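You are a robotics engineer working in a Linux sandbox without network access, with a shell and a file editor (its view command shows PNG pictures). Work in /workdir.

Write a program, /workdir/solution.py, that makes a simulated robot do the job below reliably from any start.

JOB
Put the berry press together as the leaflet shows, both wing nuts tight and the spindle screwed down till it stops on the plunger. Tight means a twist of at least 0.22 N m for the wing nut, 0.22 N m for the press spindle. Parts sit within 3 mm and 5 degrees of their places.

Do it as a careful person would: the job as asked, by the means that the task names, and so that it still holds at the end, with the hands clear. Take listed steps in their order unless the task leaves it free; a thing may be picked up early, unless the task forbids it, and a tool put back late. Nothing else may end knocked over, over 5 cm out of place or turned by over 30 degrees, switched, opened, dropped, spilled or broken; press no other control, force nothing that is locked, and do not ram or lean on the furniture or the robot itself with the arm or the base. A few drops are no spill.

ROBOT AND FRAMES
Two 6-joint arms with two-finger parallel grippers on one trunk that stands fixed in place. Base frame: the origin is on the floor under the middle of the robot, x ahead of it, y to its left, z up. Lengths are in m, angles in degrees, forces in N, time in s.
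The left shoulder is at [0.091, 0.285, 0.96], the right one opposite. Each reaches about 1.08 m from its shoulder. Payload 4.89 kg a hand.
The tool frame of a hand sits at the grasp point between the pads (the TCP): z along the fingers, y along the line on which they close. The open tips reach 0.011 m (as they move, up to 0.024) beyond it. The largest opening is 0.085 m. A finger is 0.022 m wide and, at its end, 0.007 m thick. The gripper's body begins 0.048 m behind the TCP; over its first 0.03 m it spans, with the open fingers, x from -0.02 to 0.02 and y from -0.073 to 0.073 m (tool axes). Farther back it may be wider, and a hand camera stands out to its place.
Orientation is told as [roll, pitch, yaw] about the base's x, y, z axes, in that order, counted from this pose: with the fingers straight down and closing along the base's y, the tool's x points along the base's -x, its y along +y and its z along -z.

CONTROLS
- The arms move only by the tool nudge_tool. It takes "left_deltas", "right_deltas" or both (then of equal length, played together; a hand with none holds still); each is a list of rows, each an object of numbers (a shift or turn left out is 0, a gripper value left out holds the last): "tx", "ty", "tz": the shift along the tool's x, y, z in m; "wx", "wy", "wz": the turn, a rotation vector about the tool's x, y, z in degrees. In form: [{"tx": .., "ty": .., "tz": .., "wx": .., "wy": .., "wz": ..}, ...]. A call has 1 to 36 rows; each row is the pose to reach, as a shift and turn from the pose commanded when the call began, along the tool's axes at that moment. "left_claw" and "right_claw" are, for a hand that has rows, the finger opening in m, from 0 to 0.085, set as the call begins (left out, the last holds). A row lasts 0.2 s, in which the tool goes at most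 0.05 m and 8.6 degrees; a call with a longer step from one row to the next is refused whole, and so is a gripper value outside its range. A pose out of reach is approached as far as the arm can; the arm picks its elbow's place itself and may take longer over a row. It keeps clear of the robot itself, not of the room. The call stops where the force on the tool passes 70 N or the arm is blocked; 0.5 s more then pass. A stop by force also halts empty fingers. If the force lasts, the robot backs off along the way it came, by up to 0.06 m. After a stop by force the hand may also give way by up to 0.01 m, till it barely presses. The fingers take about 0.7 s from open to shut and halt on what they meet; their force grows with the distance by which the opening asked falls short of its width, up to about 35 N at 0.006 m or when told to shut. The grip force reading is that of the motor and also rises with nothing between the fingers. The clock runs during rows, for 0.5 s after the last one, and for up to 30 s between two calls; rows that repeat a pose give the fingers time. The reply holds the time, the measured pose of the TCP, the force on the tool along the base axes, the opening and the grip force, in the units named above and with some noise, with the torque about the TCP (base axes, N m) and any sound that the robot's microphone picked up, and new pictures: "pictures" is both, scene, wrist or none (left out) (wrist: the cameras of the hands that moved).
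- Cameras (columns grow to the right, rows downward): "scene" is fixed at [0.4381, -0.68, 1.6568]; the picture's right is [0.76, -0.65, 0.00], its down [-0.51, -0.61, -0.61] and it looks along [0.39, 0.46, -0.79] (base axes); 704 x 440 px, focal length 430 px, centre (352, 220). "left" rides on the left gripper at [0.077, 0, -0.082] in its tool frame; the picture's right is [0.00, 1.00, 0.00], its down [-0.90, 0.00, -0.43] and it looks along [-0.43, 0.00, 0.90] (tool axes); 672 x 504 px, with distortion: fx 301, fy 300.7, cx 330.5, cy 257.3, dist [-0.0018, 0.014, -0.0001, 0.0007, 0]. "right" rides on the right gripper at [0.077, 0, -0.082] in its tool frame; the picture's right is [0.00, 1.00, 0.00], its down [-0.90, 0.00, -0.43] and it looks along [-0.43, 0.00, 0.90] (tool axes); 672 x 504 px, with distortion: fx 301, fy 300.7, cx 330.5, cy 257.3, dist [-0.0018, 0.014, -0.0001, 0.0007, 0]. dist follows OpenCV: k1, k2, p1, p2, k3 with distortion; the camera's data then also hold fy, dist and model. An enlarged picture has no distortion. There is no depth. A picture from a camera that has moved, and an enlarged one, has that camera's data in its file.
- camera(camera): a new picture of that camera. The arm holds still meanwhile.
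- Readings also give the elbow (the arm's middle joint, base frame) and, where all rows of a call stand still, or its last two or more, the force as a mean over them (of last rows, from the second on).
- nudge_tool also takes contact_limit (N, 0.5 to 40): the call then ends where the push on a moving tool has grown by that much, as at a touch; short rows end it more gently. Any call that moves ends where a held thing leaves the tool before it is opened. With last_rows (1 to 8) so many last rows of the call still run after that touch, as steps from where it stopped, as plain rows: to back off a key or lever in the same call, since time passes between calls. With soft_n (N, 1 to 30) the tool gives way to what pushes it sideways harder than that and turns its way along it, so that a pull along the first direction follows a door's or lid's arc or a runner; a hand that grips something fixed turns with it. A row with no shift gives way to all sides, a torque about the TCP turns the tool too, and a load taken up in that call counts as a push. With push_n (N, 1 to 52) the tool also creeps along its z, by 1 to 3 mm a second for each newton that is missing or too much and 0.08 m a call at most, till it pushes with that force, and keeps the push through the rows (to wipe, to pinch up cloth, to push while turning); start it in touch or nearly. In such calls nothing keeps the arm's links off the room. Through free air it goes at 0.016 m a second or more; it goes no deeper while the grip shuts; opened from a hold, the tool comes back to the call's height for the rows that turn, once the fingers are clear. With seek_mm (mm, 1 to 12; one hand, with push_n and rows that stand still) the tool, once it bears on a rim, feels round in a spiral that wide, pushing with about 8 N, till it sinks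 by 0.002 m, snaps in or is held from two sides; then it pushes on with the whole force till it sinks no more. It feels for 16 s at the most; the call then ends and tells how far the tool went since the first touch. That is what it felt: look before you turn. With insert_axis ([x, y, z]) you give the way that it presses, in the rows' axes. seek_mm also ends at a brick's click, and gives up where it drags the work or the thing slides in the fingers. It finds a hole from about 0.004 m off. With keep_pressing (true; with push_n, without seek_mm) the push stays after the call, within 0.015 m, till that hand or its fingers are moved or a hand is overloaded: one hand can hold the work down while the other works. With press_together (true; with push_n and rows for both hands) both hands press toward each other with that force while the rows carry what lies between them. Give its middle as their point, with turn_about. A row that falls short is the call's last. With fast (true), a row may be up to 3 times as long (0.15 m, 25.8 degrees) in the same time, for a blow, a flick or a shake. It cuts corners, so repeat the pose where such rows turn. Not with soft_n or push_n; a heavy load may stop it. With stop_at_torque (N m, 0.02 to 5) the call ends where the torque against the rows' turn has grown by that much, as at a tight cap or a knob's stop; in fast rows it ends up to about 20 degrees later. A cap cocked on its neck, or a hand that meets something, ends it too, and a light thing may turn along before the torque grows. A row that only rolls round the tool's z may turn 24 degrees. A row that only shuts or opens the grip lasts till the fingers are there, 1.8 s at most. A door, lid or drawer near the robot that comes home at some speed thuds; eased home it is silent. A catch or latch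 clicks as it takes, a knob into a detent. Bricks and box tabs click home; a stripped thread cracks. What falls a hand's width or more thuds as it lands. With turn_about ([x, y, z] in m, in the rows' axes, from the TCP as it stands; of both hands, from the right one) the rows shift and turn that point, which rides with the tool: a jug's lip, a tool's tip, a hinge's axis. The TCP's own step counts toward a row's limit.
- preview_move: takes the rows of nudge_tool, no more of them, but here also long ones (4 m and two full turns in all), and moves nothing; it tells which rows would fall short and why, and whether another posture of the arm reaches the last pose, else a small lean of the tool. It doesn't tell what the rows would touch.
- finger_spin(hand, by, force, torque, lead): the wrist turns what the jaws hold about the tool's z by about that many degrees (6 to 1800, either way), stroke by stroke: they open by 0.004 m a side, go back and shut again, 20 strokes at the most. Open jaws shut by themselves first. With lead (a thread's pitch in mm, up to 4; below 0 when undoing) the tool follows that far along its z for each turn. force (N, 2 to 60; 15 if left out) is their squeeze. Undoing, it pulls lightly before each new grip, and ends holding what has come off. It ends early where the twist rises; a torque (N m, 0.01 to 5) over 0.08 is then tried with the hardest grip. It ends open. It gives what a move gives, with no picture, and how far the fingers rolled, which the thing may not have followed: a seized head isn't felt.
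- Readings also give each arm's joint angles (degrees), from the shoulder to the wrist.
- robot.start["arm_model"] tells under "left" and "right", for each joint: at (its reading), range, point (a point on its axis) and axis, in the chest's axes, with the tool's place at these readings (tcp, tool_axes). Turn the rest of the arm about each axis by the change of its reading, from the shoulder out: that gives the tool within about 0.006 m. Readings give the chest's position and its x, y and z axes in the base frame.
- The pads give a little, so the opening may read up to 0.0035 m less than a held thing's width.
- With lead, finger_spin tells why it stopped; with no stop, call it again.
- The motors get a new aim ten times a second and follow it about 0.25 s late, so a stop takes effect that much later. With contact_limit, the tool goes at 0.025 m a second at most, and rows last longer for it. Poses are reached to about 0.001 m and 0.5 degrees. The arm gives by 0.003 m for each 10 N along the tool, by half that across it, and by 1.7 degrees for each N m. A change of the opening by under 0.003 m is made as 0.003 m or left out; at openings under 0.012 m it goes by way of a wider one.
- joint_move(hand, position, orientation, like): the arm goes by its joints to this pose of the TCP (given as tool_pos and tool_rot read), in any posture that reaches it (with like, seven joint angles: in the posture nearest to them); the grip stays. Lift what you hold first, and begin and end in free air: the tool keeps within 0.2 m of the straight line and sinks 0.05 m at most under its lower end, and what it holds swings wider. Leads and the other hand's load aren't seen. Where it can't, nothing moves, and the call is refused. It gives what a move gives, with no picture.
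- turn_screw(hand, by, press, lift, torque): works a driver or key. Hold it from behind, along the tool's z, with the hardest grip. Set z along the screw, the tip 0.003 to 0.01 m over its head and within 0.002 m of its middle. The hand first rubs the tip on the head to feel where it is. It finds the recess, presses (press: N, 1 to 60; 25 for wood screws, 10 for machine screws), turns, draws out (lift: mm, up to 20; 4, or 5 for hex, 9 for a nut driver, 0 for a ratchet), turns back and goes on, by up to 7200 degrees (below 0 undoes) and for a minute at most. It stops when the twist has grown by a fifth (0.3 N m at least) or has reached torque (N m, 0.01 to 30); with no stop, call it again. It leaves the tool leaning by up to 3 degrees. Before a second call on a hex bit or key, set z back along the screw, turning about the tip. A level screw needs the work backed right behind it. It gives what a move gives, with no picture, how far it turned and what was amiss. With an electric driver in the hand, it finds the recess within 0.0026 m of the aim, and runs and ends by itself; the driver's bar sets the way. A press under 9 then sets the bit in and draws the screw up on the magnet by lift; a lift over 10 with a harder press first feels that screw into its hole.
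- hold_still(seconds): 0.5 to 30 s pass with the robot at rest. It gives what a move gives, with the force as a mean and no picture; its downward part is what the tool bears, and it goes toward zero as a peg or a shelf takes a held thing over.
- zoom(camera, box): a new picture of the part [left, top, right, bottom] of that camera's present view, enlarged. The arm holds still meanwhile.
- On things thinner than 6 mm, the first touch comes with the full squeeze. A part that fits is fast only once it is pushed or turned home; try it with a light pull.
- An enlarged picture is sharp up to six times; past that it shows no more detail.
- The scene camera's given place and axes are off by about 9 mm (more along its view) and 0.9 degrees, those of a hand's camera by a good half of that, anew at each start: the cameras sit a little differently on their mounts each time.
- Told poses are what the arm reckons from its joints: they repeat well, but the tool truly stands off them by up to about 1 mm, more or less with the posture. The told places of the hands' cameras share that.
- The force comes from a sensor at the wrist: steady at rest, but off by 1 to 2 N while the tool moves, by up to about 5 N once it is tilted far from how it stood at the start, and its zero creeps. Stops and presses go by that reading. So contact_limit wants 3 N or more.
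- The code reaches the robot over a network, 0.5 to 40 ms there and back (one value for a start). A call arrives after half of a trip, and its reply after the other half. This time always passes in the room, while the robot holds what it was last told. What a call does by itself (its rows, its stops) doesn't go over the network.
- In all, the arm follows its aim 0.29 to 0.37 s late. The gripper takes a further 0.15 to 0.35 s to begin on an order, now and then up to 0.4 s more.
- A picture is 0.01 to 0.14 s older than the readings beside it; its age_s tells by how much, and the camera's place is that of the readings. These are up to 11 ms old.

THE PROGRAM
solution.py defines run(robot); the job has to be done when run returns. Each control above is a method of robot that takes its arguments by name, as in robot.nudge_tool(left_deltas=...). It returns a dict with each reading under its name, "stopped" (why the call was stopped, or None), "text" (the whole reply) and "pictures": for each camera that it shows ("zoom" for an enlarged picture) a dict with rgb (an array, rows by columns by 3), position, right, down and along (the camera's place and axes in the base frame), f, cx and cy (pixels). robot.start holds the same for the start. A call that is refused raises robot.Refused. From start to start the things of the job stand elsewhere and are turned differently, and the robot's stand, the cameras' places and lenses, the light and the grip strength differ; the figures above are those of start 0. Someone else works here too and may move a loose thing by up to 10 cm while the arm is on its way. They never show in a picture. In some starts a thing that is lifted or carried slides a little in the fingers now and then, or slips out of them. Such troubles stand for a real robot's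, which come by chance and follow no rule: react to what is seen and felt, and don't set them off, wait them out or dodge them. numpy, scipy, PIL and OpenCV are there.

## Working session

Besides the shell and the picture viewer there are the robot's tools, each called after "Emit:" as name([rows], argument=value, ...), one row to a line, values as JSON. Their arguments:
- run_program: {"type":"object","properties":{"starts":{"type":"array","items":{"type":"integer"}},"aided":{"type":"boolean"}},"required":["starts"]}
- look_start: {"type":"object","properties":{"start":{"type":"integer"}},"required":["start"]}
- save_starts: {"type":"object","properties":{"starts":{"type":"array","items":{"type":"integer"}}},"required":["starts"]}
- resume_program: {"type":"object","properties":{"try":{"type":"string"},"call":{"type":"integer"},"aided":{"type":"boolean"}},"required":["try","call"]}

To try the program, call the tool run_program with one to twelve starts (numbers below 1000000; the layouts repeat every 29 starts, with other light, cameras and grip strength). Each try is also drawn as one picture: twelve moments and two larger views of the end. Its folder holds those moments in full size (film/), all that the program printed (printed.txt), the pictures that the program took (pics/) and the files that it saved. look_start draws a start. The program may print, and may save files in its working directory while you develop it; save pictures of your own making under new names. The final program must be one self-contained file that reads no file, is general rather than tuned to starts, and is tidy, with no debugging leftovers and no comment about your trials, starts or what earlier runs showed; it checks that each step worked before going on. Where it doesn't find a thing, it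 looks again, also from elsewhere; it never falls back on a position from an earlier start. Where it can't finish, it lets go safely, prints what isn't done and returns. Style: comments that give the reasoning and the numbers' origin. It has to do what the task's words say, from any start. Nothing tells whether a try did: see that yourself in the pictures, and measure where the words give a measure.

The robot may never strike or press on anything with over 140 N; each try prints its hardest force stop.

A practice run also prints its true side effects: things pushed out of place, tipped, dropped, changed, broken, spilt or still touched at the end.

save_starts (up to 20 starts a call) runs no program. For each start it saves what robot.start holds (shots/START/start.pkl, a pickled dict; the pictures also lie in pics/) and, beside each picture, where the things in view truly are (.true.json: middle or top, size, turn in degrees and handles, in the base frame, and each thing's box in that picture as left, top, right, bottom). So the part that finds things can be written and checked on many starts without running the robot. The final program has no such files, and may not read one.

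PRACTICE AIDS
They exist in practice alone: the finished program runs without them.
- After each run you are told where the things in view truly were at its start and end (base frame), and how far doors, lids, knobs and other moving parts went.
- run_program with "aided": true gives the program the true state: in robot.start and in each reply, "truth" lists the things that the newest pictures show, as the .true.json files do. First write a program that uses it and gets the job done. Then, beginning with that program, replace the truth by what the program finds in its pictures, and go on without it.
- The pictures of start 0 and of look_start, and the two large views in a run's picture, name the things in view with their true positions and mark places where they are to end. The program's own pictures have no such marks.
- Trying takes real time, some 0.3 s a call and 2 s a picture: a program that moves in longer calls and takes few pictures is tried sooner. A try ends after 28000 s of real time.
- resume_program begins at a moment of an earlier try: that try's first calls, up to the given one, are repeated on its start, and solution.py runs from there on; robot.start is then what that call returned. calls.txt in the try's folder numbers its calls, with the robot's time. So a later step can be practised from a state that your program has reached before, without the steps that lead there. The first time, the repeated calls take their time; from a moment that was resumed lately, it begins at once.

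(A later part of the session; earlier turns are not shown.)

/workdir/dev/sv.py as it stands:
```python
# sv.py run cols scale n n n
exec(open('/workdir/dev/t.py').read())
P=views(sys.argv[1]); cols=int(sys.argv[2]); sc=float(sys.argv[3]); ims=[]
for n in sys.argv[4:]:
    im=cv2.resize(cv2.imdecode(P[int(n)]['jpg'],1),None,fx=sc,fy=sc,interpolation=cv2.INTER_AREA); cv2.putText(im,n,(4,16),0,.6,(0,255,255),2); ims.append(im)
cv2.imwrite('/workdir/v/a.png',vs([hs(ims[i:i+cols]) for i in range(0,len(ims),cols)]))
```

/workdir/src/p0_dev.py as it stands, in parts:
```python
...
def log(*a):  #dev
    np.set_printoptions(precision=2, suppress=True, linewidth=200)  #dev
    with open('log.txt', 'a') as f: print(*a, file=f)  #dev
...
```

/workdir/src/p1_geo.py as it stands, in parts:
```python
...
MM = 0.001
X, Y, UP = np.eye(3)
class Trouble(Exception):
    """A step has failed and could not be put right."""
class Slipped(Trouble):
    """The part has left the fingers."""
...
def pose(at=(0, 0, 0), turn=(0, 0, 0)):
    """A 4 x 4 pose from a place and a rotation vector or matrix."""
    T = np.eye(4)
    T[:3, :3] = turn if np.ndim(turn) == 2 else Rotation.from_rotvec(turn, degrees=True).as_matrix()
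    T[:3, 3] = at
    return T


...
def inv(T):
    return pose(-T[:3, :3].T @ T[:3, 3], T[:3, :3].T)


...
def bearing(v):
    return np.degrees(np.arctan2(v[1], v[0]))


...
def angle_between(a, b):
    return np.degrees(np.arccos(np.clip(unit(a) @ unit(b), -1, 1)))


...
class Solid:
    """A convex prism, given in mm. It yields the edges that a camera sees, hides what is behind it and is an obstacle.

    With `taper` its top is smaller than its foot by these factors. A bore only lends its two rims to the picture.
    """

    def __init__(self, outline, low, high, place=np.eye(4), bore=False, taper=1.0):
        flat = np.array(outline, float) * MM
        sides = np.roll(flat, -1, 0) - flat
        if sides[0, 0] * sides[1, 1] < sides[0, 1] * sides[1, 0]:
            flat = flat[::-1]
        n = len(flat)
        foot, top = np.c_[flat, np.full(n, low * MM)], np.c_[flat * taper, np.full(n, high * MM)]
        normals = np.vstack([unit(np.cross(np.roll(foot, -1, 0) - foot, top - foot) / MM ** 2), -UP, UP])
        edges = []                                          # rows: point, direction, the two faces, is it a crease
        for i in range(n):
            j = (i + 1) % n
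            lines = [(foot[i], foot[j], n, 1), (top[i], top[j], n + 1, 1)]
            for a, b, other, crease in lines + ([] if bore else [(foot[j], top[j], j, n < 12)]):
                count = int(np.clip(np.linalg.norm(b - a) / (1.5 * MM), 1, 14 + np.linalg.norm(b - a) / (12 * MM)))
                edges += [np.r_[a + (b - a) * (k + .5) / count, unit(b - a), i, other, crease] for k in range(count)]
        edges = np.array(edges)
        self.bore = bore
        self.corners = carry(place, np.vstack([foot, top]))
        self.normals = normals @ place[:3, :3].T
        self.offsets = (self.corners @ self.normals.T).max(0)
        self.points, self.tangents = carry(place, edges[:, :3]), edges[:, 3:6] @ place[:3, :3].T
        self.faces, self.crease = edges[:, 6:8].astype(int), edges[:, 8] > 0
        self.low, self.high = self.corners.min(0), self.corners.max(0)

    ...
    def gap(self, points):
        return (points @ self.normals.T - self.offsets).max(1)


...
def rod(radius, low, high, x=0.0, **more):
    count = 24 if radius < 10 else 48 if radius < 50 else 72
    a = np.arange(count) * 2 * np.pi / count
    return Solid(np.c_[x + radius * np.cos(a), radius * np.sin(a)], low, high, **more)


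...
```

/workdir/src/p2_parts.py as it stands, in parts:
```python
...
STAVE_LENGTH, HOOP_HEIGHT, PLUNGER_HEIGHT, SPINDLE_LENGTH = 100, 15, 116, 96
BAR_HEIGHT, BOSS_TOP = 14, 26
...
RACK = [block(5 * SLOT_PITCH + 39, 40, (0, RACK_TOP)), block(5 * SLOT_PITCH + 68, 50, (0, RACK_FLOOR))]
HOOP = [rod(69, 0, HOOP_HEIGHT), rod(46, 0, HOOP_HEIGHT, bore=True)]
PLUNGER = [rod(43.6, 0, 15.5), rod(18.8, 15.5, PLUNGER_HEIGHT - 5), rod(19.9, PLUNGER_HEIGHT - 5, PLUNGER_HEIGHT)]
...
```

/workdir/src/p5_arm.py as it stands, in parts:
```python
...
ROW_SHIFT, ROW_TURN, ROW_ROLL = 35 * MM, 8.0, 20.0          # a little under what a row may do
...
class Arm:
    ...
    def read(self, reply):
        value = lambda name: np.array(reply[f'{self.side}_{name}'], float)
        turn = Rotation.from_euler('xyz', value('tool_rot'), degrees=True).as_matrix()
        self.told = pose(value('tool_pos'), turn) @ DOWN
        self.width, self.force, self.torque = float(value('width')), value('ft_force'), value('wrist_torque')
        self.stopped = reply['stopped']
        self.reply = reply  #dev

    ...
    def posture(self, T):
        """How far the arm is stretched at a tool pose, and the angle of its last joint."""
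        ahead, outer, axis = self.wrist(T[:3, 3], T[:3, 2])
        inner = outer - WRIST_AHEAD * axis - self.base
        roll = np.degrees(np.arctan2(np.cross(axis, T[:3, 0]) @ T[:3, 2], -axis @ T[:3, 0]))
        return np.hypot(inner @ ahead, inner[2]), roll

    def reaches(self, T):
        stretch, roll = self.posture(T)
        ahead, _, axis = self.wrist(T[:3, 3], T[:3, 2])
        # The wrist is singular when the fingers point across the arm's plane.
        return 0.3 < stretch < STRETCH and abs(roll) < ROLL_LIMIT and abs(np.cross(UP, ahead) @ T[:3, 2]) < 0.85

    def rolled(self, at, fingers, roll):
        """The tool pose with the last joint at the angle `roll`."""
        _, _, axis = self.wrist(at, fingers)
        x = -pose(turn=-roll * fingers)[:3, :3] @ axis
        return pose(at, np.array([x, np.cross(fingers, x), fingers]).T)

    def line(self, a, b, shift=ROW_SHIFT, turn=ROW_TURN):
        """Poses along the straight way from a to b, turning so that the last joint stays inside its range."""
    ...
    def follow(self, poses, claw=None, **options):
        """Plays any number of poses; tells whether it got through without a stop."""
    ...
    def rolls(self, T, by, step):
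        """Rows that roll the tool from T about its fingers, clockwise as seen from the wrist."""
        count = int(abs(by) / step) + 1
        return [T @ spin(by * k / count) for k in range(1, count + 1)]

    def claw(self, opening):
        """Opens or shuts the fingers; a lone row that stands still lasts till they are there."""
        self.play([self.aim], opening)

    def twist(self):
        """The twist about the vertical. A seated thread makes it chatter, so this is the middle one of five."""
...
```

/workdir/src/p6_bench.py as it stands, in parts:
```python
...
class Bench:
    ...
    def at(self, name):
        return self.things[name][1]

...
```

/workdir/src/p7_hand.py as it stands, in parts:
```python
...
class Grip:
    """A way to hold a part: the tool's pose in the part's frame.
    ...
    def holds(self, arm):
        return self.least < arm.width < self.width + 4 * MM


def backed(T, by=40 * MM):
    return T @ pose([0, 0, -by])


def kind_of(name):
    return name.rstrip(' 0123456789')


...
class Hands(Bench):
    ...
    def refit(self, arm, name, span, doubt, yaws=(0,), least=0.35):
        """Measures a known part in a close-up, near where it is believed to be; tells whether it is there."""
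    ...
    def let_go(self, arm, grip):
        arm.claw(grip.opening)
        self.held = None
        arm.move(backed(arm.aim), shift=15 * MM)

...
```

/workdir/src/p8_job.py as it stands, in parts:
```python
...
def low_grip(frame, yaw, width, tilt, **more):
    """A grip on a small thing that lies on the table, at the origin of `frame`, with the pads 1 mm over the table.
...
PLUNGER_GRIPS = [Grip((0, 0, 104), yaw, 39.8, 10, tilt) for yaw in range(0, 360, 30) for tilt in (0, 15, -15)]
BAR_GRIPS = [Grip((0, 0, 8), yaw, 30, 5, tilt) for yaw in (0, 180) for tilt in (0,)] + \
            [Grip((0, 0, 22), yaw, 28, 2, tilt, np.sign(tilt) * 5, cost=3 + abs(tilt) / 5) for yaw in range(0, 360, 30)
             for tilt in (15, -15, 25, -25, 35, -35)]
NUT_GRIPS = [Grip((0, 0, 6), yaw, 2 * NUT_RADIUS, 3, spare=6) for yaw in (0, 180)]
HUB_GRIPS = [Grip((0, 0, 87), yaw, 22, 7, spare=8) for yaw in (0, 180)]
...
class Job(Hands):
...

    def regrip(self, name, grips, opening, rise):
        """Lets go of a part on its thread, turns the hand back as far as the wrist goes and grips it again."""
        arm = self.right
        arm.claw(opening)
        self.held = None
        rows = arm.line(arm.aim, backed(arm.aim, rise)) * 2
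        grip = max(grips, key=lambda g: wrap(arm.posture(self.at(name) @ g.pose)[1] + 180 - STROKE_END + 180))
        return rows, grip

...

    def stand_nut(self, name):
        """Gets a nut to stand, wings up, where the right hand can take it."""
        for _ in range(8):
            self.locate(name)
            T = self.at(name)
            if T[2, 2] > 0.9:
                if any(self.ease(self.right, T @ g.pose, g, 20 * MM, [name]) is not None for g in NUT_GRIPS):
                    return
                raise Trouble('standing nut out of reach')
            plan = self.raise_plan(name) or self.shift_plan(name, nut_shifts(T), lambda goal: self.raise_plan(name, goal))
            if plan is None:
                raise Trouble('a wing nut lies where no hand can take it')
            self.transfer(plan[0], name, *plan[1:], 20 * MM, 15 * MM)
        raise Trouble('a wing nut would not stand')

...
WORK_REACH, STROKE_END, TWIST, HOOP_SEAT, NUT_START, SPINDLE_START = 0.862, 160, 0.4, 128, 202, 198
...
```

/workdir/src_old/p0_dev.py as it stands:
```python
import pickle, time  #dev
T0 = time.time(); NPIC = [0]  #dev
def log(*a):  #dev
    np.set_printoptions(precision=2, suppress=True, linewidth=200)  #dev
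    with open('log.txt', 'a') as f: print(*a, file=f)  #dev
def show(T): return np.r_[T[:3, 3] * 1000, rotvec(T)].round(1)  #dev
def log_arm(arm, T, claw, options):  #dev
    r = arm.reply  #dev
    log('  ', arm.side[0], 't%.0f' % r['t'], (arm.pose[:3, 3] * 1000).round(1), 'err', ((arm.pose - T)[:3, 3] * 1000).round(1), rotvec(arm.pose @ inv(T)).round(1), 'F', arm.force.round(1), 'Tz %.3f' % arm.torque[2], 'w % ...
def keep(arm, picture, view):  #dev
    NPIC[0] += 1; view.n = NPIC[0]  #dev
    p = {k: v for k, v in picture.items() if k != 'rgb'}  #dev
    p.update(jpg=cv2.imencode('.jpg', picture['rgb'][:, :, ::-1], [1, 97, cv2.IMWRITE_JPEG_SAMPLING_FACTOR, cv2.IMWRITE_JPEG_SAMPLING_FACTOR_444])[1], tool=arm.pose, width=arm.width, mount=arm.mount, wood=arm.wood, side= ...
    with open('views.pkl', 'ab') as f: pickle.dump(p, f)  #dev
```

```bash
            def mk(d): s = Solid.__new__(Solid); s.__dict__.update(d); return s  #dev
            job.things = {n: (models[s] if isinstance(s, str) else [mk(d) for d in s], T) for n, (s, T) in st['things'].items()}  #dev
            for n, a in arms.items(): a.__dict__.update(st[n])  #dev
    st = dict(k=k, n=robot.n, busy=job.busy.side, job={a: b for a, b in job.__dict__.items() if a not in ('left', 'right', 'busy', 'things')},  #dev
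              things={n: (next((m for m in models if models[m] is s), None) or [d.__dict__ for d in s], T) for n, (s, T) in job.things.items()},  #dev
              **{n: {a: b for a, b in arm.__dict__.items() if a not in ('robot', 'reply')} for n, arm in arms.items()})  #dev
    pickle.dump(st, open(f'state{k}.pkl', 'wb')); log('STEP', k, 'call', robot.n, 'real %.0f' % (time.time() - T0))  #dev
E
cat > dev/build.py <<'E'
# build.py [final] [extra.py ...] [run:step]
import sys,glob,re,base64,pickle
fs=sorted(glob.glob('/workdir/src/p[1-9]*.py'))
extra=[a for a in sys.argv[1:] if a.endswith('.py')]
if 'final' in sys.argv:
    s=''.join(l for f in fs for l in open(f) if not l.rstrip().endswith('#dev'))
else:
    s=open(fs[0]).read()+open('/workdir/src/p0_dev.py').read()+''.join(open(f).read() for f in fs[1:]+extra)
    for a in sys.argv[1:]:
        if ':' in a:
            r,k=a.split(':'); f=glob.glob(f'/workdir/runs/{r}*/state{k}.pkl')[0]; b=open(f,'rb').read()
            s=s.replace('STATE = None','STATE = %r'%base64.b64encode(b)); print('resume',f.split('/')[-2],'call',pickle.loads(b)['n'])
open('/workdir/solution.py','w').write(s.rstrip()+'\n'); compile(s,'solution.py','exec'); print(s.count('\n'),'lines')
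E
cat > dev/t6.py <<'E'
exec(open('/workdir/dev/sim.py').read())
for s in range(29):
    j=world(s); j.done=[]; R=j.right; o=f'{s} reach {j.pan_reach(j.at("pan")):.3f}'
    for k,T in enumerate(j.slots): j.things[f'stave {k}']=(STAVE,T)
    t=time.time()
    if j.pan_reach(j.at('pan'))>WORK_REACH:
        try:
            a,c,g=j.drag_plan(); o+=f' drag {((g-j.at("pan"))[:2,3]*1000).round()}'; j.things['pan']=(PAN,g)
        except Trouble as e: o+=' NODRAG'
    o+=' %.1fs'%(time.time()-t)
    o+=' handy %d'%sum(any(j.ease(R,T@g.pose,g,.03,[f'stave {k}']) is not None for g in STAVE_FACES) for k,T in enumerate(j.slots))
    pan=j.at('pan')
    for n,k in enumerate((0,6,1,2,3,4,5,7,8,9,10,11)):
        G=STAVE_FACES if k%6 else STAVE_EDGES
        e=max((j.ease(R,S@G[0].pose,G[0],.028,[]) or -9) for S in all_round(pan@socket(k),180))
        if e<1: o+=f' sock{k}:{e:.1f}'
        j.things[f'stave {n}']=(STAVE,pan@socket(k))
    for name,G,h,st,drop,lift in(('hoop',HOOP_GRIPS,HOOP_SEAT,30,.02,.02),('plunger',PLUNGER_GRIPS,40,30,.115,.02),('crossbar',BAR_GRIPS,180,180,.038,.02),('spindle',HUB_GRIPS+LEANING_HUB_GRIPS,198,30,.015,.042)):
        t=time.time(); p=j.plan(R,name,G,all_round(pan@pose(h*MM*UP),st),lift,drop)
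        if not p: o+=f' {name} NOPLAN'; continue
        S,T=j.things.pop(name); g=p[0]
        r=j.route(R,shifted(T,lift*UP)@g.pose,shifted(p[1],drop*UP)@g.pose,g.width,carry(inv(g.pose),skin(S)))
        o+=f' {name[:3]} c{g.cost:.0f} '+('NOROUTE' if r is None else 'z%.2f'%max(x[2,3] for x in r))+' %.0fs'%(time.time()-t)
        j.things[name]=(S,p[1])
    print(o,flush=True)
E
python dev/t6.py
```

```text
0 reach 0.896 drag [-46. -20.] 0.2s handy 2 hoo c0 z1.02 3s plunger NOPLAN cro c6 z1.03 2s spi c3 z1.07 1s
1 reach 0.898 drag [-48. -16.] 0.2s handy 5 hoo c0 z1.02 4s plunger NOPLAN cro c0 z1.02 1s spi c0 z1.07 1s
2 reach 0.867 drag [-19.  -5.] 0.1s handy 8 hoo c0 z1.02 4s plunger NOPLAN cro c0 z1.02 1s spi c0 z1.07 1s
3 reach 0.820 0.0s handy 8 hoo c0 z1.02 4s plunger NOPLAN cro c6 z1.03 1s spi c0 z1.07 1s
4 reach 0.829 0.0s handy 3 hoo c0 z0.94 3s plunger NOPLAN cro c0 z1.02 2s spi c0 z1.07 1s
5 reach 0.851 0.0s handy 7 hoo c0 z1.02 4s plunger NOPLAN cro c0 z1.02 1s spi c3 z1.07 1s
6 reach 0.916 drag [-67. -20.] 0.1s handy 4 hoo c0 z0.94 3s plunger NOPLAN cro c0 z1.02 1s spi c3 z1.07 1s
7 reach 0.945 drag [-95. -30.] 0.2s handy 4 hoo c0 z0.94 4s plunger NOPLAN cro c0 z1.02 2s spi c3 z1.07 1s
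8 reach 0.882 drag [-28. -10.] 0.1s handy 5 hoo c0 z1.02 4s plunger NOPLAN cro c6 z1.03 1s spi c0 z1.07 1s
9 reach 0.899 drag [-46. -19.] 0.2s handy 3 hoo c0 z1.02 4s plunger NOPLAN cro c6 z1.03 1s spi c0 z1.07 1s
10 reach 0.872 drag [-19.  -7.] 0.1s handy 8 hoo c0 z1.02 4s plunger NOPLAN cro c6 z1.03 2s spi c0 z1.07 1s
11 reach 0.958 drag [-104.  -36.] 0.1s handy 3 hoo c0 z1.02 2s plunger NOPLAN cro c0 z1.02 1s spi c3 z1.07 1s
12 reach 0.895 drag [-49.  -7.] 0.1s handy 8 hoo c0 z1.02 3s plunger NOPLAN cro c6 z1.03 2s spi c4 z1.07 1s
13 reach 0.930 drag [-72. -35.] 0.2s handy 3 hoo c0 z0.94 4s plunger NOPLAN cro c6 z1.03 2s spi c0 z1.07 1s
14 reach 0.867 drag [-19.  -5.] 0.1s handy 8 hoo c0 z1.02 4s plunger NOPLAN cro c0 z1.02 1s spi c0 z1.07 1s
15 reach 0.935 drag [-84. -33.] 0.2s handy 5 hoo c0 z1.02 4s plunger NOPLAN cro c0 z1.02 1s spi c0 z1.07 1s
16 reach 0.946 drag [-93. -36.] 0.2s handy 2 hoo c0 z1.02 4s plunger NOPLAN cro c6 z1.03 1s spi c3 z1.07 1s
17 reach 0.911 drag [-59. -11.] 0.2s handy 10 hoo c0 z0.97 4s plunger NOPLAN cro c6 z1.03 2s spi c0 z1.07 1s
18 reach 0.864 drag [-19.  -6.] 0.2s handy 8 hoo c0 z0.97 4s plunger NOPLAN cro c6 z1.03 2s spi c0 z1.07 1s
19 reach 0.867 drag [-19.  -6.] 0.2s handy 8 hoo c0 z1.02 5s plunger NOPLAN cro c6 z1.03 1s spi c0 z1.07 1s
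20 reach 0.796 0.0s handy 8 hoo c0 z1.02 4s plunger NOPLAN cro c6 z1.03 2s spi c4 z1.07 1s
21 reach 0.885 drag [-38. -13.] 0.2s handy 4 hoo c0 z0.97 4s plunger NOPLAN cro c6 z1.03 2s spi c3 z1.07 1s
22 reach 0.774 0.0s handy 8 hoo c0 z1.02 4s plunger NOPLAN cro c0 z1.02 1s spi c0 z1.07 1s
23 reach 0.899 drag [-49.  -9.] 0.2s handy 3 hoo c0 z1.02 2s plunger NOPLAN cro c0 z1.02 1s spi c0 z1.07 1s
24 reach 0.859 0.0s handy 10 hoo c0 z1.02 4s plunger NOPLAN cro c0 z1.02 2s spi c0 z1.07 1s
25 reach 0.929 drag [-76. -25.] 0.2s handy 3 hoo c0 z1.02 3s plunger NOPLAN cro c0 z1.02 1s spi c3 z1.07 1s
26 reach 0.877 drag [-29.  -8.] 0.2s handy 7 hoo c0 z0.94 3s plunger NOPLAN crossbar NOPLAN spi c3 z1.06 0s
27 reach 0.867 drag [-19.  -5.] 0.1s handy 8 hoo c0 z1.02 4s plunger NOPLAN cro c0 z1.02 1s spi c0 z1.07 1s
28 reach 0.808 0.0s handy 5 hoo c0 z1.02 4s plunger NOPLAN cro c6 z1.03 1s spi c0 z1.07 1s
```

```bash
cd /workdir; python - <<'E'
p='src/p1_geo.py'; s=open(p).read()
s=s.replace("bore=False, taper=1.0):","bore=False, taper=1.0, hole=0.0):")
s=s.replace("""    With `taper` its top is smaller than its foot by these factors. A bore only lends its two rims to the picture.
""","""    With `taper` its top is smaller than its foot by these factors. A bore only lends its two rims to the picture;
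    `hole` is the radius about the z axis within which the solid is no obstacle.
""")
s=s.replace("self.bore = bore","self.bore, self.hole = bore, hole * MM")
s=s.replace("""        return (points @ self.normals.T - self.offsets).max(1)
""","""        gaps = (points @ self.normals.T - self.offsets).max(1)
        return np.maximum(gaps, self.hole - np.hypot(points[:, 0], points[:, 1])) if self.hole else gaps
""")
open(p,'w').write(s)
p='src/p2_parts.py'; s=open(p).read()
s=s.replace("HOOP = [rod(69, 0, HOOP_HEIGHT),","HOOP = [rod(69, 0, HOOP_HEIGHT, hole=46),")
open(p,'w').write(s)
p='src/p8_job.py'; s=open(p).read()
a=s.index("BAR_GRIPS ="); b=s.index("NUT_GRIPS =")
s=s[:a]+'''BAR_GRIPS = [Grip((0, 0, 8), yaw, 30, 5) for yaw in (0, 180)] + \\
            [low_grip(pose((BAR_HEIGHT + 1) * MM * UP), yaw, 28, tilt, cost=2 + abs(tilt) / 5)
             for yaw in range(0, 360, 15) for tilt in (0, 15, -15, 25, -25, 35, -35, 45, -45)]
'''+s[b:]
open(p,'w').write(s)
E
python dev/t6.py | cut -d' ' -f1,6- | sed 's/.*handy/handy/' | cat -n | cut -c1-120
```

```text
     1	handy 2 hoo c0 z1.02 4s plu c0 z1.11 7s cro c2 z1.03 2s spi c3 z1.07 1s
     2	handy 5 hoo c0 z1.02 4s plu c0 z1.11 6s cro c0 z1.02 1s spi c0 z1.07 1s
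     3	handy 8 hoo c0 z1.02 4s plu c0 z1.11 6s cro c0 z1.02 1s spi c0 z1.07 1s
     4	3 8 hoo c0 z1.02 4s plu c0 z1.11 7s cro c2 z1.03 1s spi c0 z1.07 1s
     5	4 3 hoo c0 z0.94 4s plu c0 z1.03 7s cro c2 z1.03 2s spi c0 z1.07 1s
     6	5 7 hoo c0 z1.02 4s plu c0 z1.11 7s cro c0 z1.02 1s spi c3 z1.07 1s
     7	handy 4 hoo c0 z0.94 3s plu c0 z1.03 6s cro c0 z1.02 1s spi c3 z1.07 1s
     8	handy 4 hoo c0 z0.94 4s plu c0 z1.03 7s cro c0 z1.02 2s spi c3 z1.07 1s
     9	handy 5 hoo c0 z1.02 4s plu c0 z1.11 6s cro c2 z1.03 1s spi c0 z1.07 1s
    10	handy 3 hoo c0 z1.02 4s plu c0 z1.11 8s cro c2 z1.03 1s spi c0 z1.07 1s
    11	handy 8 hoo c0 z1.02 4s plu c0 z1.03 6s cro c2 z1.03 1s spi c0 z1.07 1s
    12	handy 3 hoo c0 z1.02 3s plu c0 z1.11 6s cro c0 z1.02 2s spi c3 z1.07 1s
    13	handy 8 hoo c0 z1.02 4s plu c0 z1.11 6s cro c5 z1.03 2s spi c4 z1.07 1s
    14	handy 3 hoo c0 z0.94 4s plu c0 z1.03 7s cro c2 z1.03 2s spi c0 z1.07 1s
    15	handy 8 hoo c0 z1.02 4s plu c0 z1.11 7s cro c0 z1.02 1s spi c0 z1.07 1s
    16	handy 5 hoo c0 z1.02 4s plu c0 z1.03 6s cro c0 z1.02 1s spi c0 z1.07 1s
    17	handy 2 hoo c0 z1.02 4s plu c0 z1.11 7s cro c2 z1.03 1s spi c3 z1.07 1s
    18	handy 10 hoo c0 z0.97 4s plu c0 z1.03 7s cro c2 z1.03 2s spi c0 z1.07 1s
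    19	handy 8 hoo c0 z0.97 4s plu c0 z1.03 6s cro c2 z1.03 2s spi c0 z1.07 1s
    20	handy 8 hoo c0 z1.02 4s plu c0 z1.11 7s cro c2 z1.03 1s spi c0 z1.07 1s
    21	20 8 hoo c0 z1.02 3s plu c0 z1.11 7s cro c2 z1.03 2s spi c4 z1.07 1s
    22	handy 4 hoo c0 z0.97 4s plu c0 z1.03 7s cro c2 z1.03 2s spi c3 z1.07 1s
    23	22 8 hoo c0 z1.02 4s plu c0 z1.11 7s cro c0 z1.02 1s spi c0 z1.07 1s
    24	handy 3 hoo c0 z1.02 2s plu c0 z1.11 7s cro c0 z1.02 1s spi c0 z1.07 1s
    25	24 10 hoo c0 z1.02 4s plu c0 z1.03 7s cro c0 z1.02 2s spi c0 z1.07 1s
    26	handy 3 hoo c0 z1.02 3s plu c0 z1.11 6s cro c0 z1.02 1s spi c3 z1.07 1s
    27	handy 7 hoo c0 z0.94 3s plu c0 z1.03 6s crossbar NOPLAN spi c3 z1.06 0s
    28	handy 8 hoo c0 z1.02 4s plu c0 z1.11 7s cro c0 z1.02 1s spi c0 z1.07 1s
    29	28 5 hoo c0 z1.02 4s plu c0 z1.11 7s cro c2 z1.03 1s spi c0 z1.07 1s
```

```bash
cd /workdir; python - <<'E'
p='src/p8_job.py'; s=open(p).read()
a=s.index("    def regrip(self"); b=s.index("    def stand_nut(self")
s=s[:a]+'''    def regrip(self, name, grips, opening, rise, look):
        """Lets go of a part on its thread, turns the hand back as far as the wrist goes and grips it again."""
        arm, now = self.right, self.right.pose @ inv(self.held)
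        self.things[name] = (self.things[name][0], pose([*self.at(name)[:2, 3], now[2, 3]], bearing(now[:3, 0]) * UP))
        arm.claw(opening)
        self.held = None
        if look and not self.refit(arm, name, 4 * MM, THREADED, range(-30, 31, 6)):
            raise Slipped(f'the {kind_of(name)} is not on its thread')
        upright = pose(self.at(name)[:3, 3], bearing(self.at(name)[:3, 0]) * UP)
        T = max((upright @ grip.pose for grip in grips if arm.reaches(upright @ grip.pose)), key=lambda S: arm.posture(S)[1])
        clear = backed(arm.aim, rise)
        over = arm.rolled(backed(T, rise)[:3, 3], -UP, arm.posture(clear)[1])
        rows = arm.line(arm.aim, clear) + arm.line(clear, over) + arm.rolls(over, arm.posture(over)[1] - arm.posture(T)[1], ROW_ROLL)
        if not arm.follow(rows + rows[-1:] + arm.line(rows[-1], T, 12 * MM)):
            raise Trouble(f'the hand was stopped at the {kind_of(name)}')
        arm.claw(0)
        if not grips[0].holds(arm):
            raise Slipped(f'the {kind_of(name)} is not on its thread')
        self.held = inv(upright) @ arm.pose

    def tighten(self, grip):
        """Turns on in small steps; tells whether the twist reached its mark before the wrist its end."""
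        arm = self.right
        zero = arm.twist()
        while arm.posture(arm.pose)[1] > -STROKE_END and grip.holds(arm):
            arm.follow(arm.rolls(arm.aim, 2.5, 3))
            if arm.torque[2] - zero > 0.75 * TWIST and arm.twist() - zero > TWIST:
                return True
        return False

    def screw(self, name, grips, opening, rise, seat):
        """Screws the held part down, in half turns of the wrist, till it is tight `seat` mm over the table."""
        arm, seated = self.right, False
        for stroke in range(60):
            if seated and self.tighten(grips[0]):
                self.things[name] = (self.things[name][0], arm.pose @ inv(self.held))
                self.let_go(arm, grips[0])
                self.refit(arm, name, 3 * MM, THREADED, range(-30, 31, 6))
                return
            if angle_between(arm.pose[:3, 2], -UP) < 4:
                rows = arm.rolls(arm.aim, arm.posture(arm.aim)[1] + STROKE_END, 15)
                seated = not arm.follow(rows, push_n=4, stop_at_torque=0.12)
            self.regrip(name, grips, opening, rise, stroke % 4 == 0 or seated)
            log('STROKE', stroke, 'over seat %.1f' % ((self.at(name)[2, 3] - self.table) * 1000 - seat))  #dev
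        raise Trouble(f'the {kind_of(name)} did not come tight')

'''+s[b:]
open(p,'w').write(s)
E
python dev/build.py
```

```text
1534 lines
```

Emit:
run_program(starts=[22])

```text
start 22: the program ran to its end; ended at 724 s after 432 calls; force stops 0; side effects: none; picture: runs/019_start22/film.png
truly, at the start (base frame, m): press pan middle [0.748, -0.17, 0.846], turned 107.0 degrees; oak stave middle [0.7, 0.2, 0.798], turned -90.0 degrees; oak stave middle [0.7, 0.162, 0.798], turned -90.0 degrees; oak stave middle [0.7, 0.124, 0.798], turned -90.0 degrees; oak stave middle [0.7, 0.086, 0.798], turned -90.0 degrees; oak stave middle [0.7, 0.048, 0.798], turned -90.0 degrees; oak stave middle [0.7, 0.01, 0.798], turned -90.0 degrees; oak stave middle [0.82, 0.2, 0.798], turned -90.0 degrees; oak stave middle [0.82, 0.162, 0.798], turned -90.0 degrees; oak stave middle [0.82, 0.124, 0.798], turned -90.0 degrees; oak stave middle [0.82, 0.086, 0.798], turned -90.0 degrees; oak stave middle [0.82, 0.048, 0.798], turned -90.0 degrees; oak stave middle [0.82, 0.01, 0.798], turned -90.0 degrees; wooden plunger middle [0.723, -0.658, 0.798], turned 34.0 degrees; top hoop middle [0.706, -0.424, 0.747], turned -97.0 degrees; crossbar middle [0.838, -0.523, 0.753], turned -101.0 degrees
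truly, at the end (base frame, m): press pan middle [0.748, -0.17, 0.846], turned 107.0 degrees; oak stave middle [0.722, -0.23, 0.83], turned -103.0 degrees; oak stave middle [0.68, -0.191, 0.83], turned -163.0 degrees; oak stave middle [0.679, -0.162, 0.83], turned -13.0 degrees; oak stave middle [0.692, -0.135, 0.83], turned -43.0 degrees; oak stave middle [0.75, -0.228, 0.83], turned 107.0 degrees; oak stave middle [0.717, -0.12, 0.83], turned -73.0 degrees; oak stave middle [0.747, -0.119, 0.83], turned -103.0 degrees; oak stave middle [0.772, -0.132, 0.83], turned -133.0 degrees; oak stave middle [0.788, -0.157, 0.83], turned -163.0 degrees; oak stave middle [0.79, -0.186, 0.83], turned -13.0 degrees; oak stave middle [0.776, -0.212, 0.83], turned -43.0 degrees; oak stave middle [0.695, -0.216, 0.83], turned -133.0 degrees; wooden plunger middle [0.735, -0.174, 0.838], turned 81.0 degrees; top hoop middle [0.735, -0.174, 0.875], turned -50.0 degrees; crossbar middle [0.733, -0.174, 0.933], turned -73.0 degrees
Gave up: the wing nut is not on its thread. Not done: the first wing nut, the second wing nut, the spindle, clearing the hands
```

```bash
cd /workdir; d=$(ls -d runs/* | tail -1); echo $d; cat $d/printed.txt; grep -v "^   [rl] t\|^cal " $d/log.txt | cut -c1-170 | tail -130
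```

```text
runs/019_start22
Gave up: the wing nut is not on its thread. Not done: the first wing nut, the second wing nut, the spindle, clearing the hands
refit stave 6 47 [818.9   9.6 746.8   0.    0.   89.7] moved [-1.9 -0.4 -0.3] 1.0
in hand stave 6 48 [-0.7  0.5  1.2  0.5 -0.7  0. ] 0.89
in hand stave 6 49 [ 0.6  0.  -0.1 -0.1  1.9  0.2] 1.0
short -1.3
refit stave 6 50 [ 694.  -215.6  779.2    0.1    0.5   46.6] moved [-0.6  0.4  0.1] 0.88
TRANSFER right stave 5 [700.2 199.5 747.1   0.    0.   90.2] -> [ 720.5 -229.9  779.1    0.     0.    76.6] grip [ -0.    0.  100.  127.3 127.3  -0. ]
refit stave 5 51 [698.8 199.5 746.9   0.    0.   89.6] moved [-1.5  0.  -0.2] 0.97
in hand stave 5 52 [-1.1  1.   1.8  0.3 -0.6  0.3] 0.95
in hand stave 5 53 [ 0.9 -0.1 -1.1 -0.1  2.1  0.2] 0.99
short -1.0
refit stave 5 54 [ 720.  -230.2  778.8    0.4    0.    76.3] moved [-0.5 -0.3 -0.3] 0.97
TRANSFER right stave 7 [820.7  48.  747.1   0.    0.   90.1] -> [ 774.7 -213.7  779.1    0.     0.   136.6] grip [ -0.    0.  100.  127.3 127.3  -0. ]
refit stave 7 55 [819.   47.5 746.8   0.    0.   89.6] moved [-1.7 -0.5 -0.2] 0.99
in hand stave 7 56 [-0.6 -0.   1.5 -0.6 -0.6  0.3] 0.63
in hand stave 7 57 [ 1.1  0.3 -1.4  0.1  2.2  0.1] 0.72
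short -0.4
refit stave 7 58 [ 774.3 -214.1  779.1    0.2    0.3  136.3] moved [-0.4 -0.3 -0. ] 0.98
TRANSFER left stave 8 [820.6  86.  747.1   0.    0.   90.1] -> [700.9   9.5 747.1   0.    0.   90.2] grip [   0.    -0.    99.7 -180.     0.     0. ]
refit stave 8 59 [820.4  85.6 747.2   0.    0.   90.1] moved [-0.3 -0.4  0.2] 0.93
in hand stave 8 60 [-0.1  0.  -0.  -0.2 -0.1 -0.1] 0.98
in hand stave 8 61 [ 0.4 -0.1 -0.4 -0.  -0.7  0. ] 0.98
short 0.5
refit stave 8 62 [700.7   9.9 747.   -0.1  -0.1  90.2] moved [-0.2  0.4 -0. ] 0.99
TRANSFER left stave 9 [820.6 124.  747.1   0.    0.   90.1] -> [700.8  47.5 747.1   0.    0.   90.2] grip [   0.    -0.    99.7 -180.     0.     0. ]
refit stave 9 63 [820.5 123.4 747.2   0.    0.   90.1] moved [-0.  -0.6  0.1] 0.97
in hand stave 9 64 [-0.2  0.3 -0.3  0.  -0.2  0. ] 1.0
in hand stave 9 65 [ 0.5 -0.4 -0.2 -0.  -0.5 -0.2] 0.96
short 0.5
refit stave 9 66 [700.   47.6 747.2  -0.3   0.1  90.2] moved [-0.8  0.1  0.1] 0.96
TRANSFER left stave 10 [820.5 162.  747.1   0.    0.   90.1] -> [700.7  85.5 747.1   0.    0.   90.2] grip [   0.    -0.    99.7 -180.     0.     0. ]
refit stave 10 67 [820.4 161.3 747.1   0.    0.   90.1] moved [-0.1 -0.7  0.1] 0.97
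in hand stave 10 68 [ 0.1 -0.4 -0.1 -0.4 -0.2 -0. ] 0.99
in hand stave 10 69 [ 0.3 -0.3 -0.2 -0.  -0.5 -0.2] 0.97
short 0.4
refit stave 10 70 [700.7  85.9 747.2  -0.4   0.2  90.2] moved [0.1 0.4 0.1] 0.99
TRANSFER left stave 11 [820.4 200.  747.1   0.    0.   90.1] -> [700.4 161.5 747.1   0.    0.   90.2] grip [ -0.    0.  100.  127.3 127.3  -0. ]
refit stave 11 71 [820.5 199.6 747.1   0.    0.   90.1] moved [ 0.1 -0.4  0.1] 0.99
in hand stave 11 72 [-0.3  0.3  0.2  0.  -0.6 -0.3] 0.97
in hand stave 11 73 [ 0.1 -0.2  0.1 -0.  -0.1 -0. ] 1.0
short -0.2
refit stave 11 74 [699.7 161.3 747.3   0.1  -0.2  90.2] moved [-0.7 -0.2  0.2] 0.99
TRANSFER right stave 8 [700.7   9.9 747.   -0.1  -0.1  90.2] -> [ 788.6 -188.   779.1    0.     0.   166.6] grip [ -0.    0.  100.  127.3 127.3  -0. ]
refit stave 8 75 [699.1   8.6 746.8  -0.1  -0.1  89.3] moved [-1.6 -1.3 -0.2] 0.92
in hand stave 8 76 [-0.8  0.9  1.2  0.1 -0.8  0.5] 0.9
in hand stave 8 77 [ 0.8  0.2 -0.5 -0.1  1.3  0.2] 0.99
short -1.1
refit stave 8 78 [ 789.1 -188.9  779.    -0.2    0.4  166.2] moved [ 0.5 -0.9 -0. ] 0.98
TRANSFER right stave 9 [700.   47.6 747.2  -0.3   0.1  90.2] -> [ 787.8 -158.7  779.1    0.     0.    16.6] grip [ -0.    0.  100.  127.3 127.3  -0. ]
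refit stave 9 79 [698.5  47.6 746.9  -0.3   0.1  89.7] moved [-1.4 -0.  -0.2] 0.98
in hand stave 9 80 [-1.2  0.9  1.8  0.4 -0.4  0.1] 0.98
in hand stave 9 81 [ 0.5 -0.4 -0.6 -0.  -0.1  0.1] 0.9
short -1.3
refit stave 9 82 [ 787.2 -155.6  779.     0.7    0.4   16.6] moved [-0.6  3.1 -0.1] 0.96
TRANSFER right stave 10 [700.7  85.9 747.2  -0.4   0.2  90.2] -> [ 772.5 -133.7  779.1    0.     0.    46.6] grip [ -0.    0.  100.  127.3 127.3  -0. ]
refit stave 10 83 [698.7  85.9 746.9  -0.4   0.2  89.8] moved [-2.  -0.  -0.2] 1.0
in hand stave 10 84 [-0.7  0.6  0.8  0.5 -0.7  0.2] 0.9
in hand stave 10 85 [ 0.4 -0.1 -0.5 -0.  -0.1  0.2] 0.92
short -0.1
refit stave 10 86 [ 770.2 -131.1  778.8    0.8    0.6   46.7] moved [-2.3  2.6 -0.2] 0.92
TRANSFER right stave 11 [699.7 161.3 747.3   0.1  -0.2  90.2] -> [ 746.7 -119.8  779.1    0.     0.    76.6] grip [ -0.    0.  100.  127.3 127.3  -0. ]
refit stave 11 87 [698.2 161.2 747.    0.1  -0.2  89.9] moved [-1.5 -0.  -0.2] 0.95
in hand stave 11 88 [-0.3  0.6  1.6  0.6 -0.7  0.3] 0.87
in hand stave 11 89 [-0.2  0.3 -0.1 -0.1  1.7  0.3] 0.97
short -1.3
refit stave 11 90 [ 744.8 -118.7  778.8    0.5    0.5   76.6] moved [-1.9  1.1 -0.2] 0.96
STEP 3 call 310 real 525
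sight hoop 92 [ 704.  -424.   739.1    0.     0.     0. ] [ 705.4 -424.5  738.7    0.     0.     0.1] from last [-2.  0. -7.] 1.0
TRANSFER right hoop [ 705.4 -424.5  738.7    0.     0.     0.1] -> [ 733.6 -174.8  867.1    0.     0.    46.6] grip [ -0.   57.5  25.6   0.  180.    0. ]
refit hoop 93 [ 705.  -424.4  738.1    0.     0.    -0.2] moved [-0.4  0.1 -0.5] 0.99
in hand hoop 94 [ 0.2  0.9  0.7  0.1 -0.1  0. ] 0.98
in hand hoop 95 [ 0.2  0.3 -0.6 -0.1  0.2 -0. ] 0.99
short -1.1
refit hoop 96 [ 733.4 -175.1  866.2    0.     0.    47. ] moved [-0.1 -0.3 -0.9] 0.98
STEP 4 call 329 real 562
sight plunger 98 [ 722.  -658.   739.1    0.     0.     0. ] [ 723.  -658.1  738.5    0.     0.     0.3] from last [  0.   0. -58.] 0.9
TRANSFER right plunger [ 723.  -658.1  738.5    0.     0.     0.3] -> [ 733.6 -174.8  779.1    0.     0.    46.6] grip [ -0.    0.  116.   46.6 173.9  -0. ]
refit plunger 99 [ 722.9 -657.8  737.6    0.     0.    -0.2] moved [-0.1  0.3 -0.9] 0.88
in hand plunger 100 [-0.9  0.2  0.5  0.2 -0.1  0. ] 0.91
in hand plunger 101 [ 0.5 -0.2 -0.2 -0.   0.2 -0. ] 0.89
short -1.7
refit plunger 102 [ 733.4 -174.5  778.     0.1    0.3   46.7] moved [-0.1  0.4 -1.1] 0.78
STEP 5 call 346 real 606
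sight crossbar 104 [ 838.  -524.   739.1    0.     0.    78. ] [ 838.2 -523.6  738.6    0.     0.    78.1] from last [  2.   0. -13.] 0.93
TRANSFER right crossbar [ 838.2 -523.6  738.6    0.     0.    78.1] -> [ 733.6 -174.8  919.1    0.     0.   106.6] grip [  0.    0.   39.3 127.3 127.3  -0. ]
refit crossbar 105 [ 838.2 -523.6  738.4    0.     0.    78.2] moved [-0.  -0.1 -0.2] 0.82
in hand crossbar 106 [-0.3 -0.4 -0.1 -0.1  0.1 -0.1] 0.75
in hand crossbar 107 [ 0.1  0.   0.2 -0.1  0.2 -0.1] 0.74
short -0.7
refit crossbar 108 [ 733.2 -174.9  917.9    0.1    0.2  106.7] moved [-0.4 -0.1 -1.2] 0.72
STEP 6 call 365 real 643
sight wing nut 0 110 [982.  128.  739.1   0.    0.    0. ] [984.2 141.5 748.2  91.1  -0.3   0.5] from last [-2. -2. -9.] 0.59
TRANSFER left wing nut 0 [984.2 141.5 748.2  91.1  -0.3   0.5] -> [640.  291.7 748.2  91.1  -0.3   0.5] grip [ -0.6  16.8  12.4  29.5  63.8 -93.1]
refit wing nut 0 111 [983.8 141.1 748.3  91.1  -0.    0.8] moved [-0.4 -0.4  0.1] 0.65
in hand wing nut 0 112 [ 1.1  0.8 -1.1  0.3 -1.4 -0.3] 0.94
in hand wing nut 0 113 [-0.2 -0.  -0.1  0.2 -0.1  0. ] 0.94
short 0.3
refit wing nut 0 114 [636.7 292.5 748.2  90.   -0.9  -0.6] moved [-3.2  0.8  0. ] 0.5
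sight wing nut 0 116 [636.  278.  739.1   0.    0.    0. ] [637.7 291.3 748.2  89.2 -12.8  11.4] from last [-1. -3. -9.] 0.68
TRANSFER left wing nut 0 [637.7 291.3 748.2  89.2 -12.8  11.4] -> [640.  260.  739.1   0.    0.   60. ] grip [  4.2  15.3  21.4 108.5  82.6 -56.4]
refit wing nut 0 117 [637.8 290.7 748.2  89.2 -12.8  11.4] moved [ 0.1 -0.6  0. ] 0.57
sight wing nut 0 119 [624.  312.  739.1   0.    0.    0. ] [629.7 324.3 748.1  82.5 -38.  -12. ] from last [-14.  33.  -9.] 0.58
TRANSFER right wing nut 0 [629.7 324.3 748.1  82.5 -38.  -12. ] -> [ 640.  -320.   739.1    0.     0.   150. ] grip [   4.7   15.4   21.2   77.1 -104.3   40.7]
refit wing nut 0 120 [628.3 322.1 747.9  82.  -39.1 -13.3] moved [-1.4 -2.1 -0.2] 0.61
in hand wing nut 0 121 [-1.   0.4  2.5 -0.2  0.1  0. ] 0.81
in hand wing nut 0 122 [-0.6  0.1  0.4 -0.   0.2 -0.1] 0.85
short 0.3
refit wing nut 0 123 [ 640.2 -320.4  739.1    1.3    0.4  150.1] moved [ 0.2 -0.4 -0. ] 0.79
sight wing nut 0 125 [ 642.  -320.   739.1    0.     0.     0. ] [ 638.  -320.7  739.     0.6    0.1  149.6] from last [  2.   0. -12.] 0.85
refit wing nut 0 126 [ 637.7 -320.5  739.     0.6    0.1  149.5] moved [-0.3  0.1 -0. ] 0.92
in hand wing nut 0 127 [ 0.   1.2 -0.2 -0.3 -0.  -0. ] 0.91
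in hand wing nut 0 128 [ 0.2  0.1  0.1  0.2  0.1 -0. ] 0.93
short 1.2
refit wing nut 0 129 [705.9 -81.9 938.5  -0.1  -0.1  69.5] moved [ 0.  -0.  -3.6] 0.22
GAVE UP Traceback (most recent call last):
  File "solution.py", line 1530, in run
    step()
    ~~~~^^
  File "solution.py", line 1524, in <lambda>
    ('the crossbar', job.set_crossbar), ('the first wing nut', lambda: job.set_nut(0)),
                                                                       ~~~~~~~~~~~^^^
  File "solution.py", line 1446, in set_nut
    self.screw(name, NUT_GRIPS, 56 * MM, 0, SHOULDER + BAR_HEIGHT)
    ~~~~~~~~~~^^^^^^^^^^^^^^^^^^^^^^^^^^^^^^^^^^^^^^^^^^^^^^^^^^^^
  File "solution.py", line 1419, in screw
    self.regrip(name, grips, opening, rise, stroke % 4 == 0 or seated)
    ~~~~~~~~~~~^^^^^^^^^^^^^^^^^^^^^^^^^^^^^^^^^^^^^^^^^^^^^^^^^^^^^^^
  File "solution.py", line 1384, in regrip
    raise Slipped(f'the {kind_of(name)} is not on its thread')
<run_path>.Slipped: the wing nut is not on its thread
```

```bash
cd /workdir; grep -A12 "^refit wing nut 0 117" runs/019_start22/log.txt | cut -c1-200;  grep -A16 "^in hand wing nut 0 128" runs/019_start22/log.txt | cut -c1-240; python dev/sv.py 019 3 0.65 116 117 119 127 128 129
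```

```text
refit wing nut 0 117 [637.8 290.7 748.2  89.2 -12.8  11.4] moved [ 0.1 -0.6  0. ] 0.57
   l t648 [636.9 258.3 780.1] err [-0.3  0.4 -0.3] [0.1 0.2 0.1] F [-2.1 -1.1 -1.4] Tz -0.130 w 54.1    
   l t650 [637.8 269.6 764.6] err [0.4 0.3 0.6] [0.1 0.2 0.1] F [-2. -1. -2.] Tz -0.120 w 54.1  {'contact_limit': 6}  
   l t651 [637.9 269.2 765. ] err [ 0.3 -0.3  0.7] [-0.1 -0.2  0.1] F [-1.1 -1.   0. ] Tz -0.100 w 17.2 c0  stopped in row 1 (left hand): the held thing left the tool; the commanded pose is now the me
   l t653 [637.7 269.3 765.1] err [-0.2  0.1  0.1] [-0.1  0.1 -0. ] F [-1.7 -0.7 -1.7] Tz -0.100 w 53.6 c54   
   l t654 [637.5 246.5 797.4] err [-0.   0.2 -0.4] [-0.1  0.1 -0. ] F [-1.5 -1.  -1.7] Tz -0.100 w 53.6    
   l t658 [683.4 268.  846.1] err [ 0.5 -0.  -0.7] [ 0.1 -0.1 -0.2] F [-1.2  0.2  0. ] Tz 0.000 w 85.3 c85   
sight wing nut 0 119 [624.  312.  739.1   0.    0.    0. ] [629.7 324.3 748.1  82.5 -38.  -12. ] from last [-14.  33.  -9.] 0.58
TRANSFER right wing nut 0 [629.7 324.3 748.1  82.5 -38.  -12. ] -> [ 640.  -320.   739.1    0.     0.   150. ] grip [   4.7   15.4   21.2   77.1 -104.3   40.7]
   l t663 [419.  619.5 940. ] err [-1.  -0.5  0.1] [ 0.1 -0.1  0.2] F [-0.8  0.4  0.1] Tz 0.010 w 85.3    
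   r t670 [605.7 287.7 796.6] err [-0.2  0.9 -0.2] [-0.1  0.1 -0.1] F [-0.5  0.9  1.4] Tz -0.100 w 54.3 c54   
refit wing nut 0 120 [628.3 322.1 747.9  82.  -39.1 -13.3] moved [-1.4 -2.1 -0.2] 0.61
   r t671 [610.  295.  779.8] err [ 0.1  0.1 -0.3] [-0.  -0.  -0.1] F [-0.2  1.   1.2] Tz -0.080 w 54.3    
in hand wing nut 0 128 [ 0.2  0.1  0.1  0.2  0.1 -0. ] 0.93
   r t717 [706.1 -81.9 982.2] err [ 0.7  0.2 -0.5] [-0.1  0.3  0. ] F [ 0.2  0.5 -0.2] Tz -0.020 w 17.9    
   r t718 [705.2 -82.2 982.4] err [-0.2 -0.1 -0.3] [ 0.2 -0.1  0. ] F [ 0.2  0.  -0.1] Tz 0.000 w 17.9    
   r t720 [705.3 -81.4 968.9] err [-0.1  0.7  3.7] [0.3 0.  0. ] F [0.4 0.3 1.1] Tz 0.010 w 17.9  {'contact_limit': 9} stopped in row 2 (right hand): the force on the tool changed by as much as was asked; the commanded pose now lies on the 
short 1.2
   r t722 [706.4 -81.7 968.7] err [ 1.1 -0.3 -0.2] [ 0.  -0.3 -0.4] F [4.3 0.2 3.8] Tz 0.030 w 17.9  {'push_n': 4, 'stop_at_torque': 0.12}  
   r t724 [706.4 -81.7 968.7] err [0. 0. 0.] [-0.1  0.1 -0.1] F [-0.1  0.4  0.3] Tz -0.010 w 55.6 c56   
refit wing nut 0 129 [705.9 -81.9 938.5  -0.1  -0.1  69.5] moved [ 0.  -0.  -3.6] 0.22
GAVE UP Traceback (most recent call last):
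  File "solution.py", line 1530, in run
    step()
    ~~~~^^
  File "solution.py", line 1524, in <lambda>
    ('the crossbar', job.set_crossbar), ('the first wing nut', lambda: job.set_nut(0)),
                                                                       ~~~~~~~~~~~^^^
  File "solution.py", line 1446, in set_nut
    self.screw(name, NUT_GRIPS, 56 * MM, 0, SHOULDER + BAR_HEIGHT)
```

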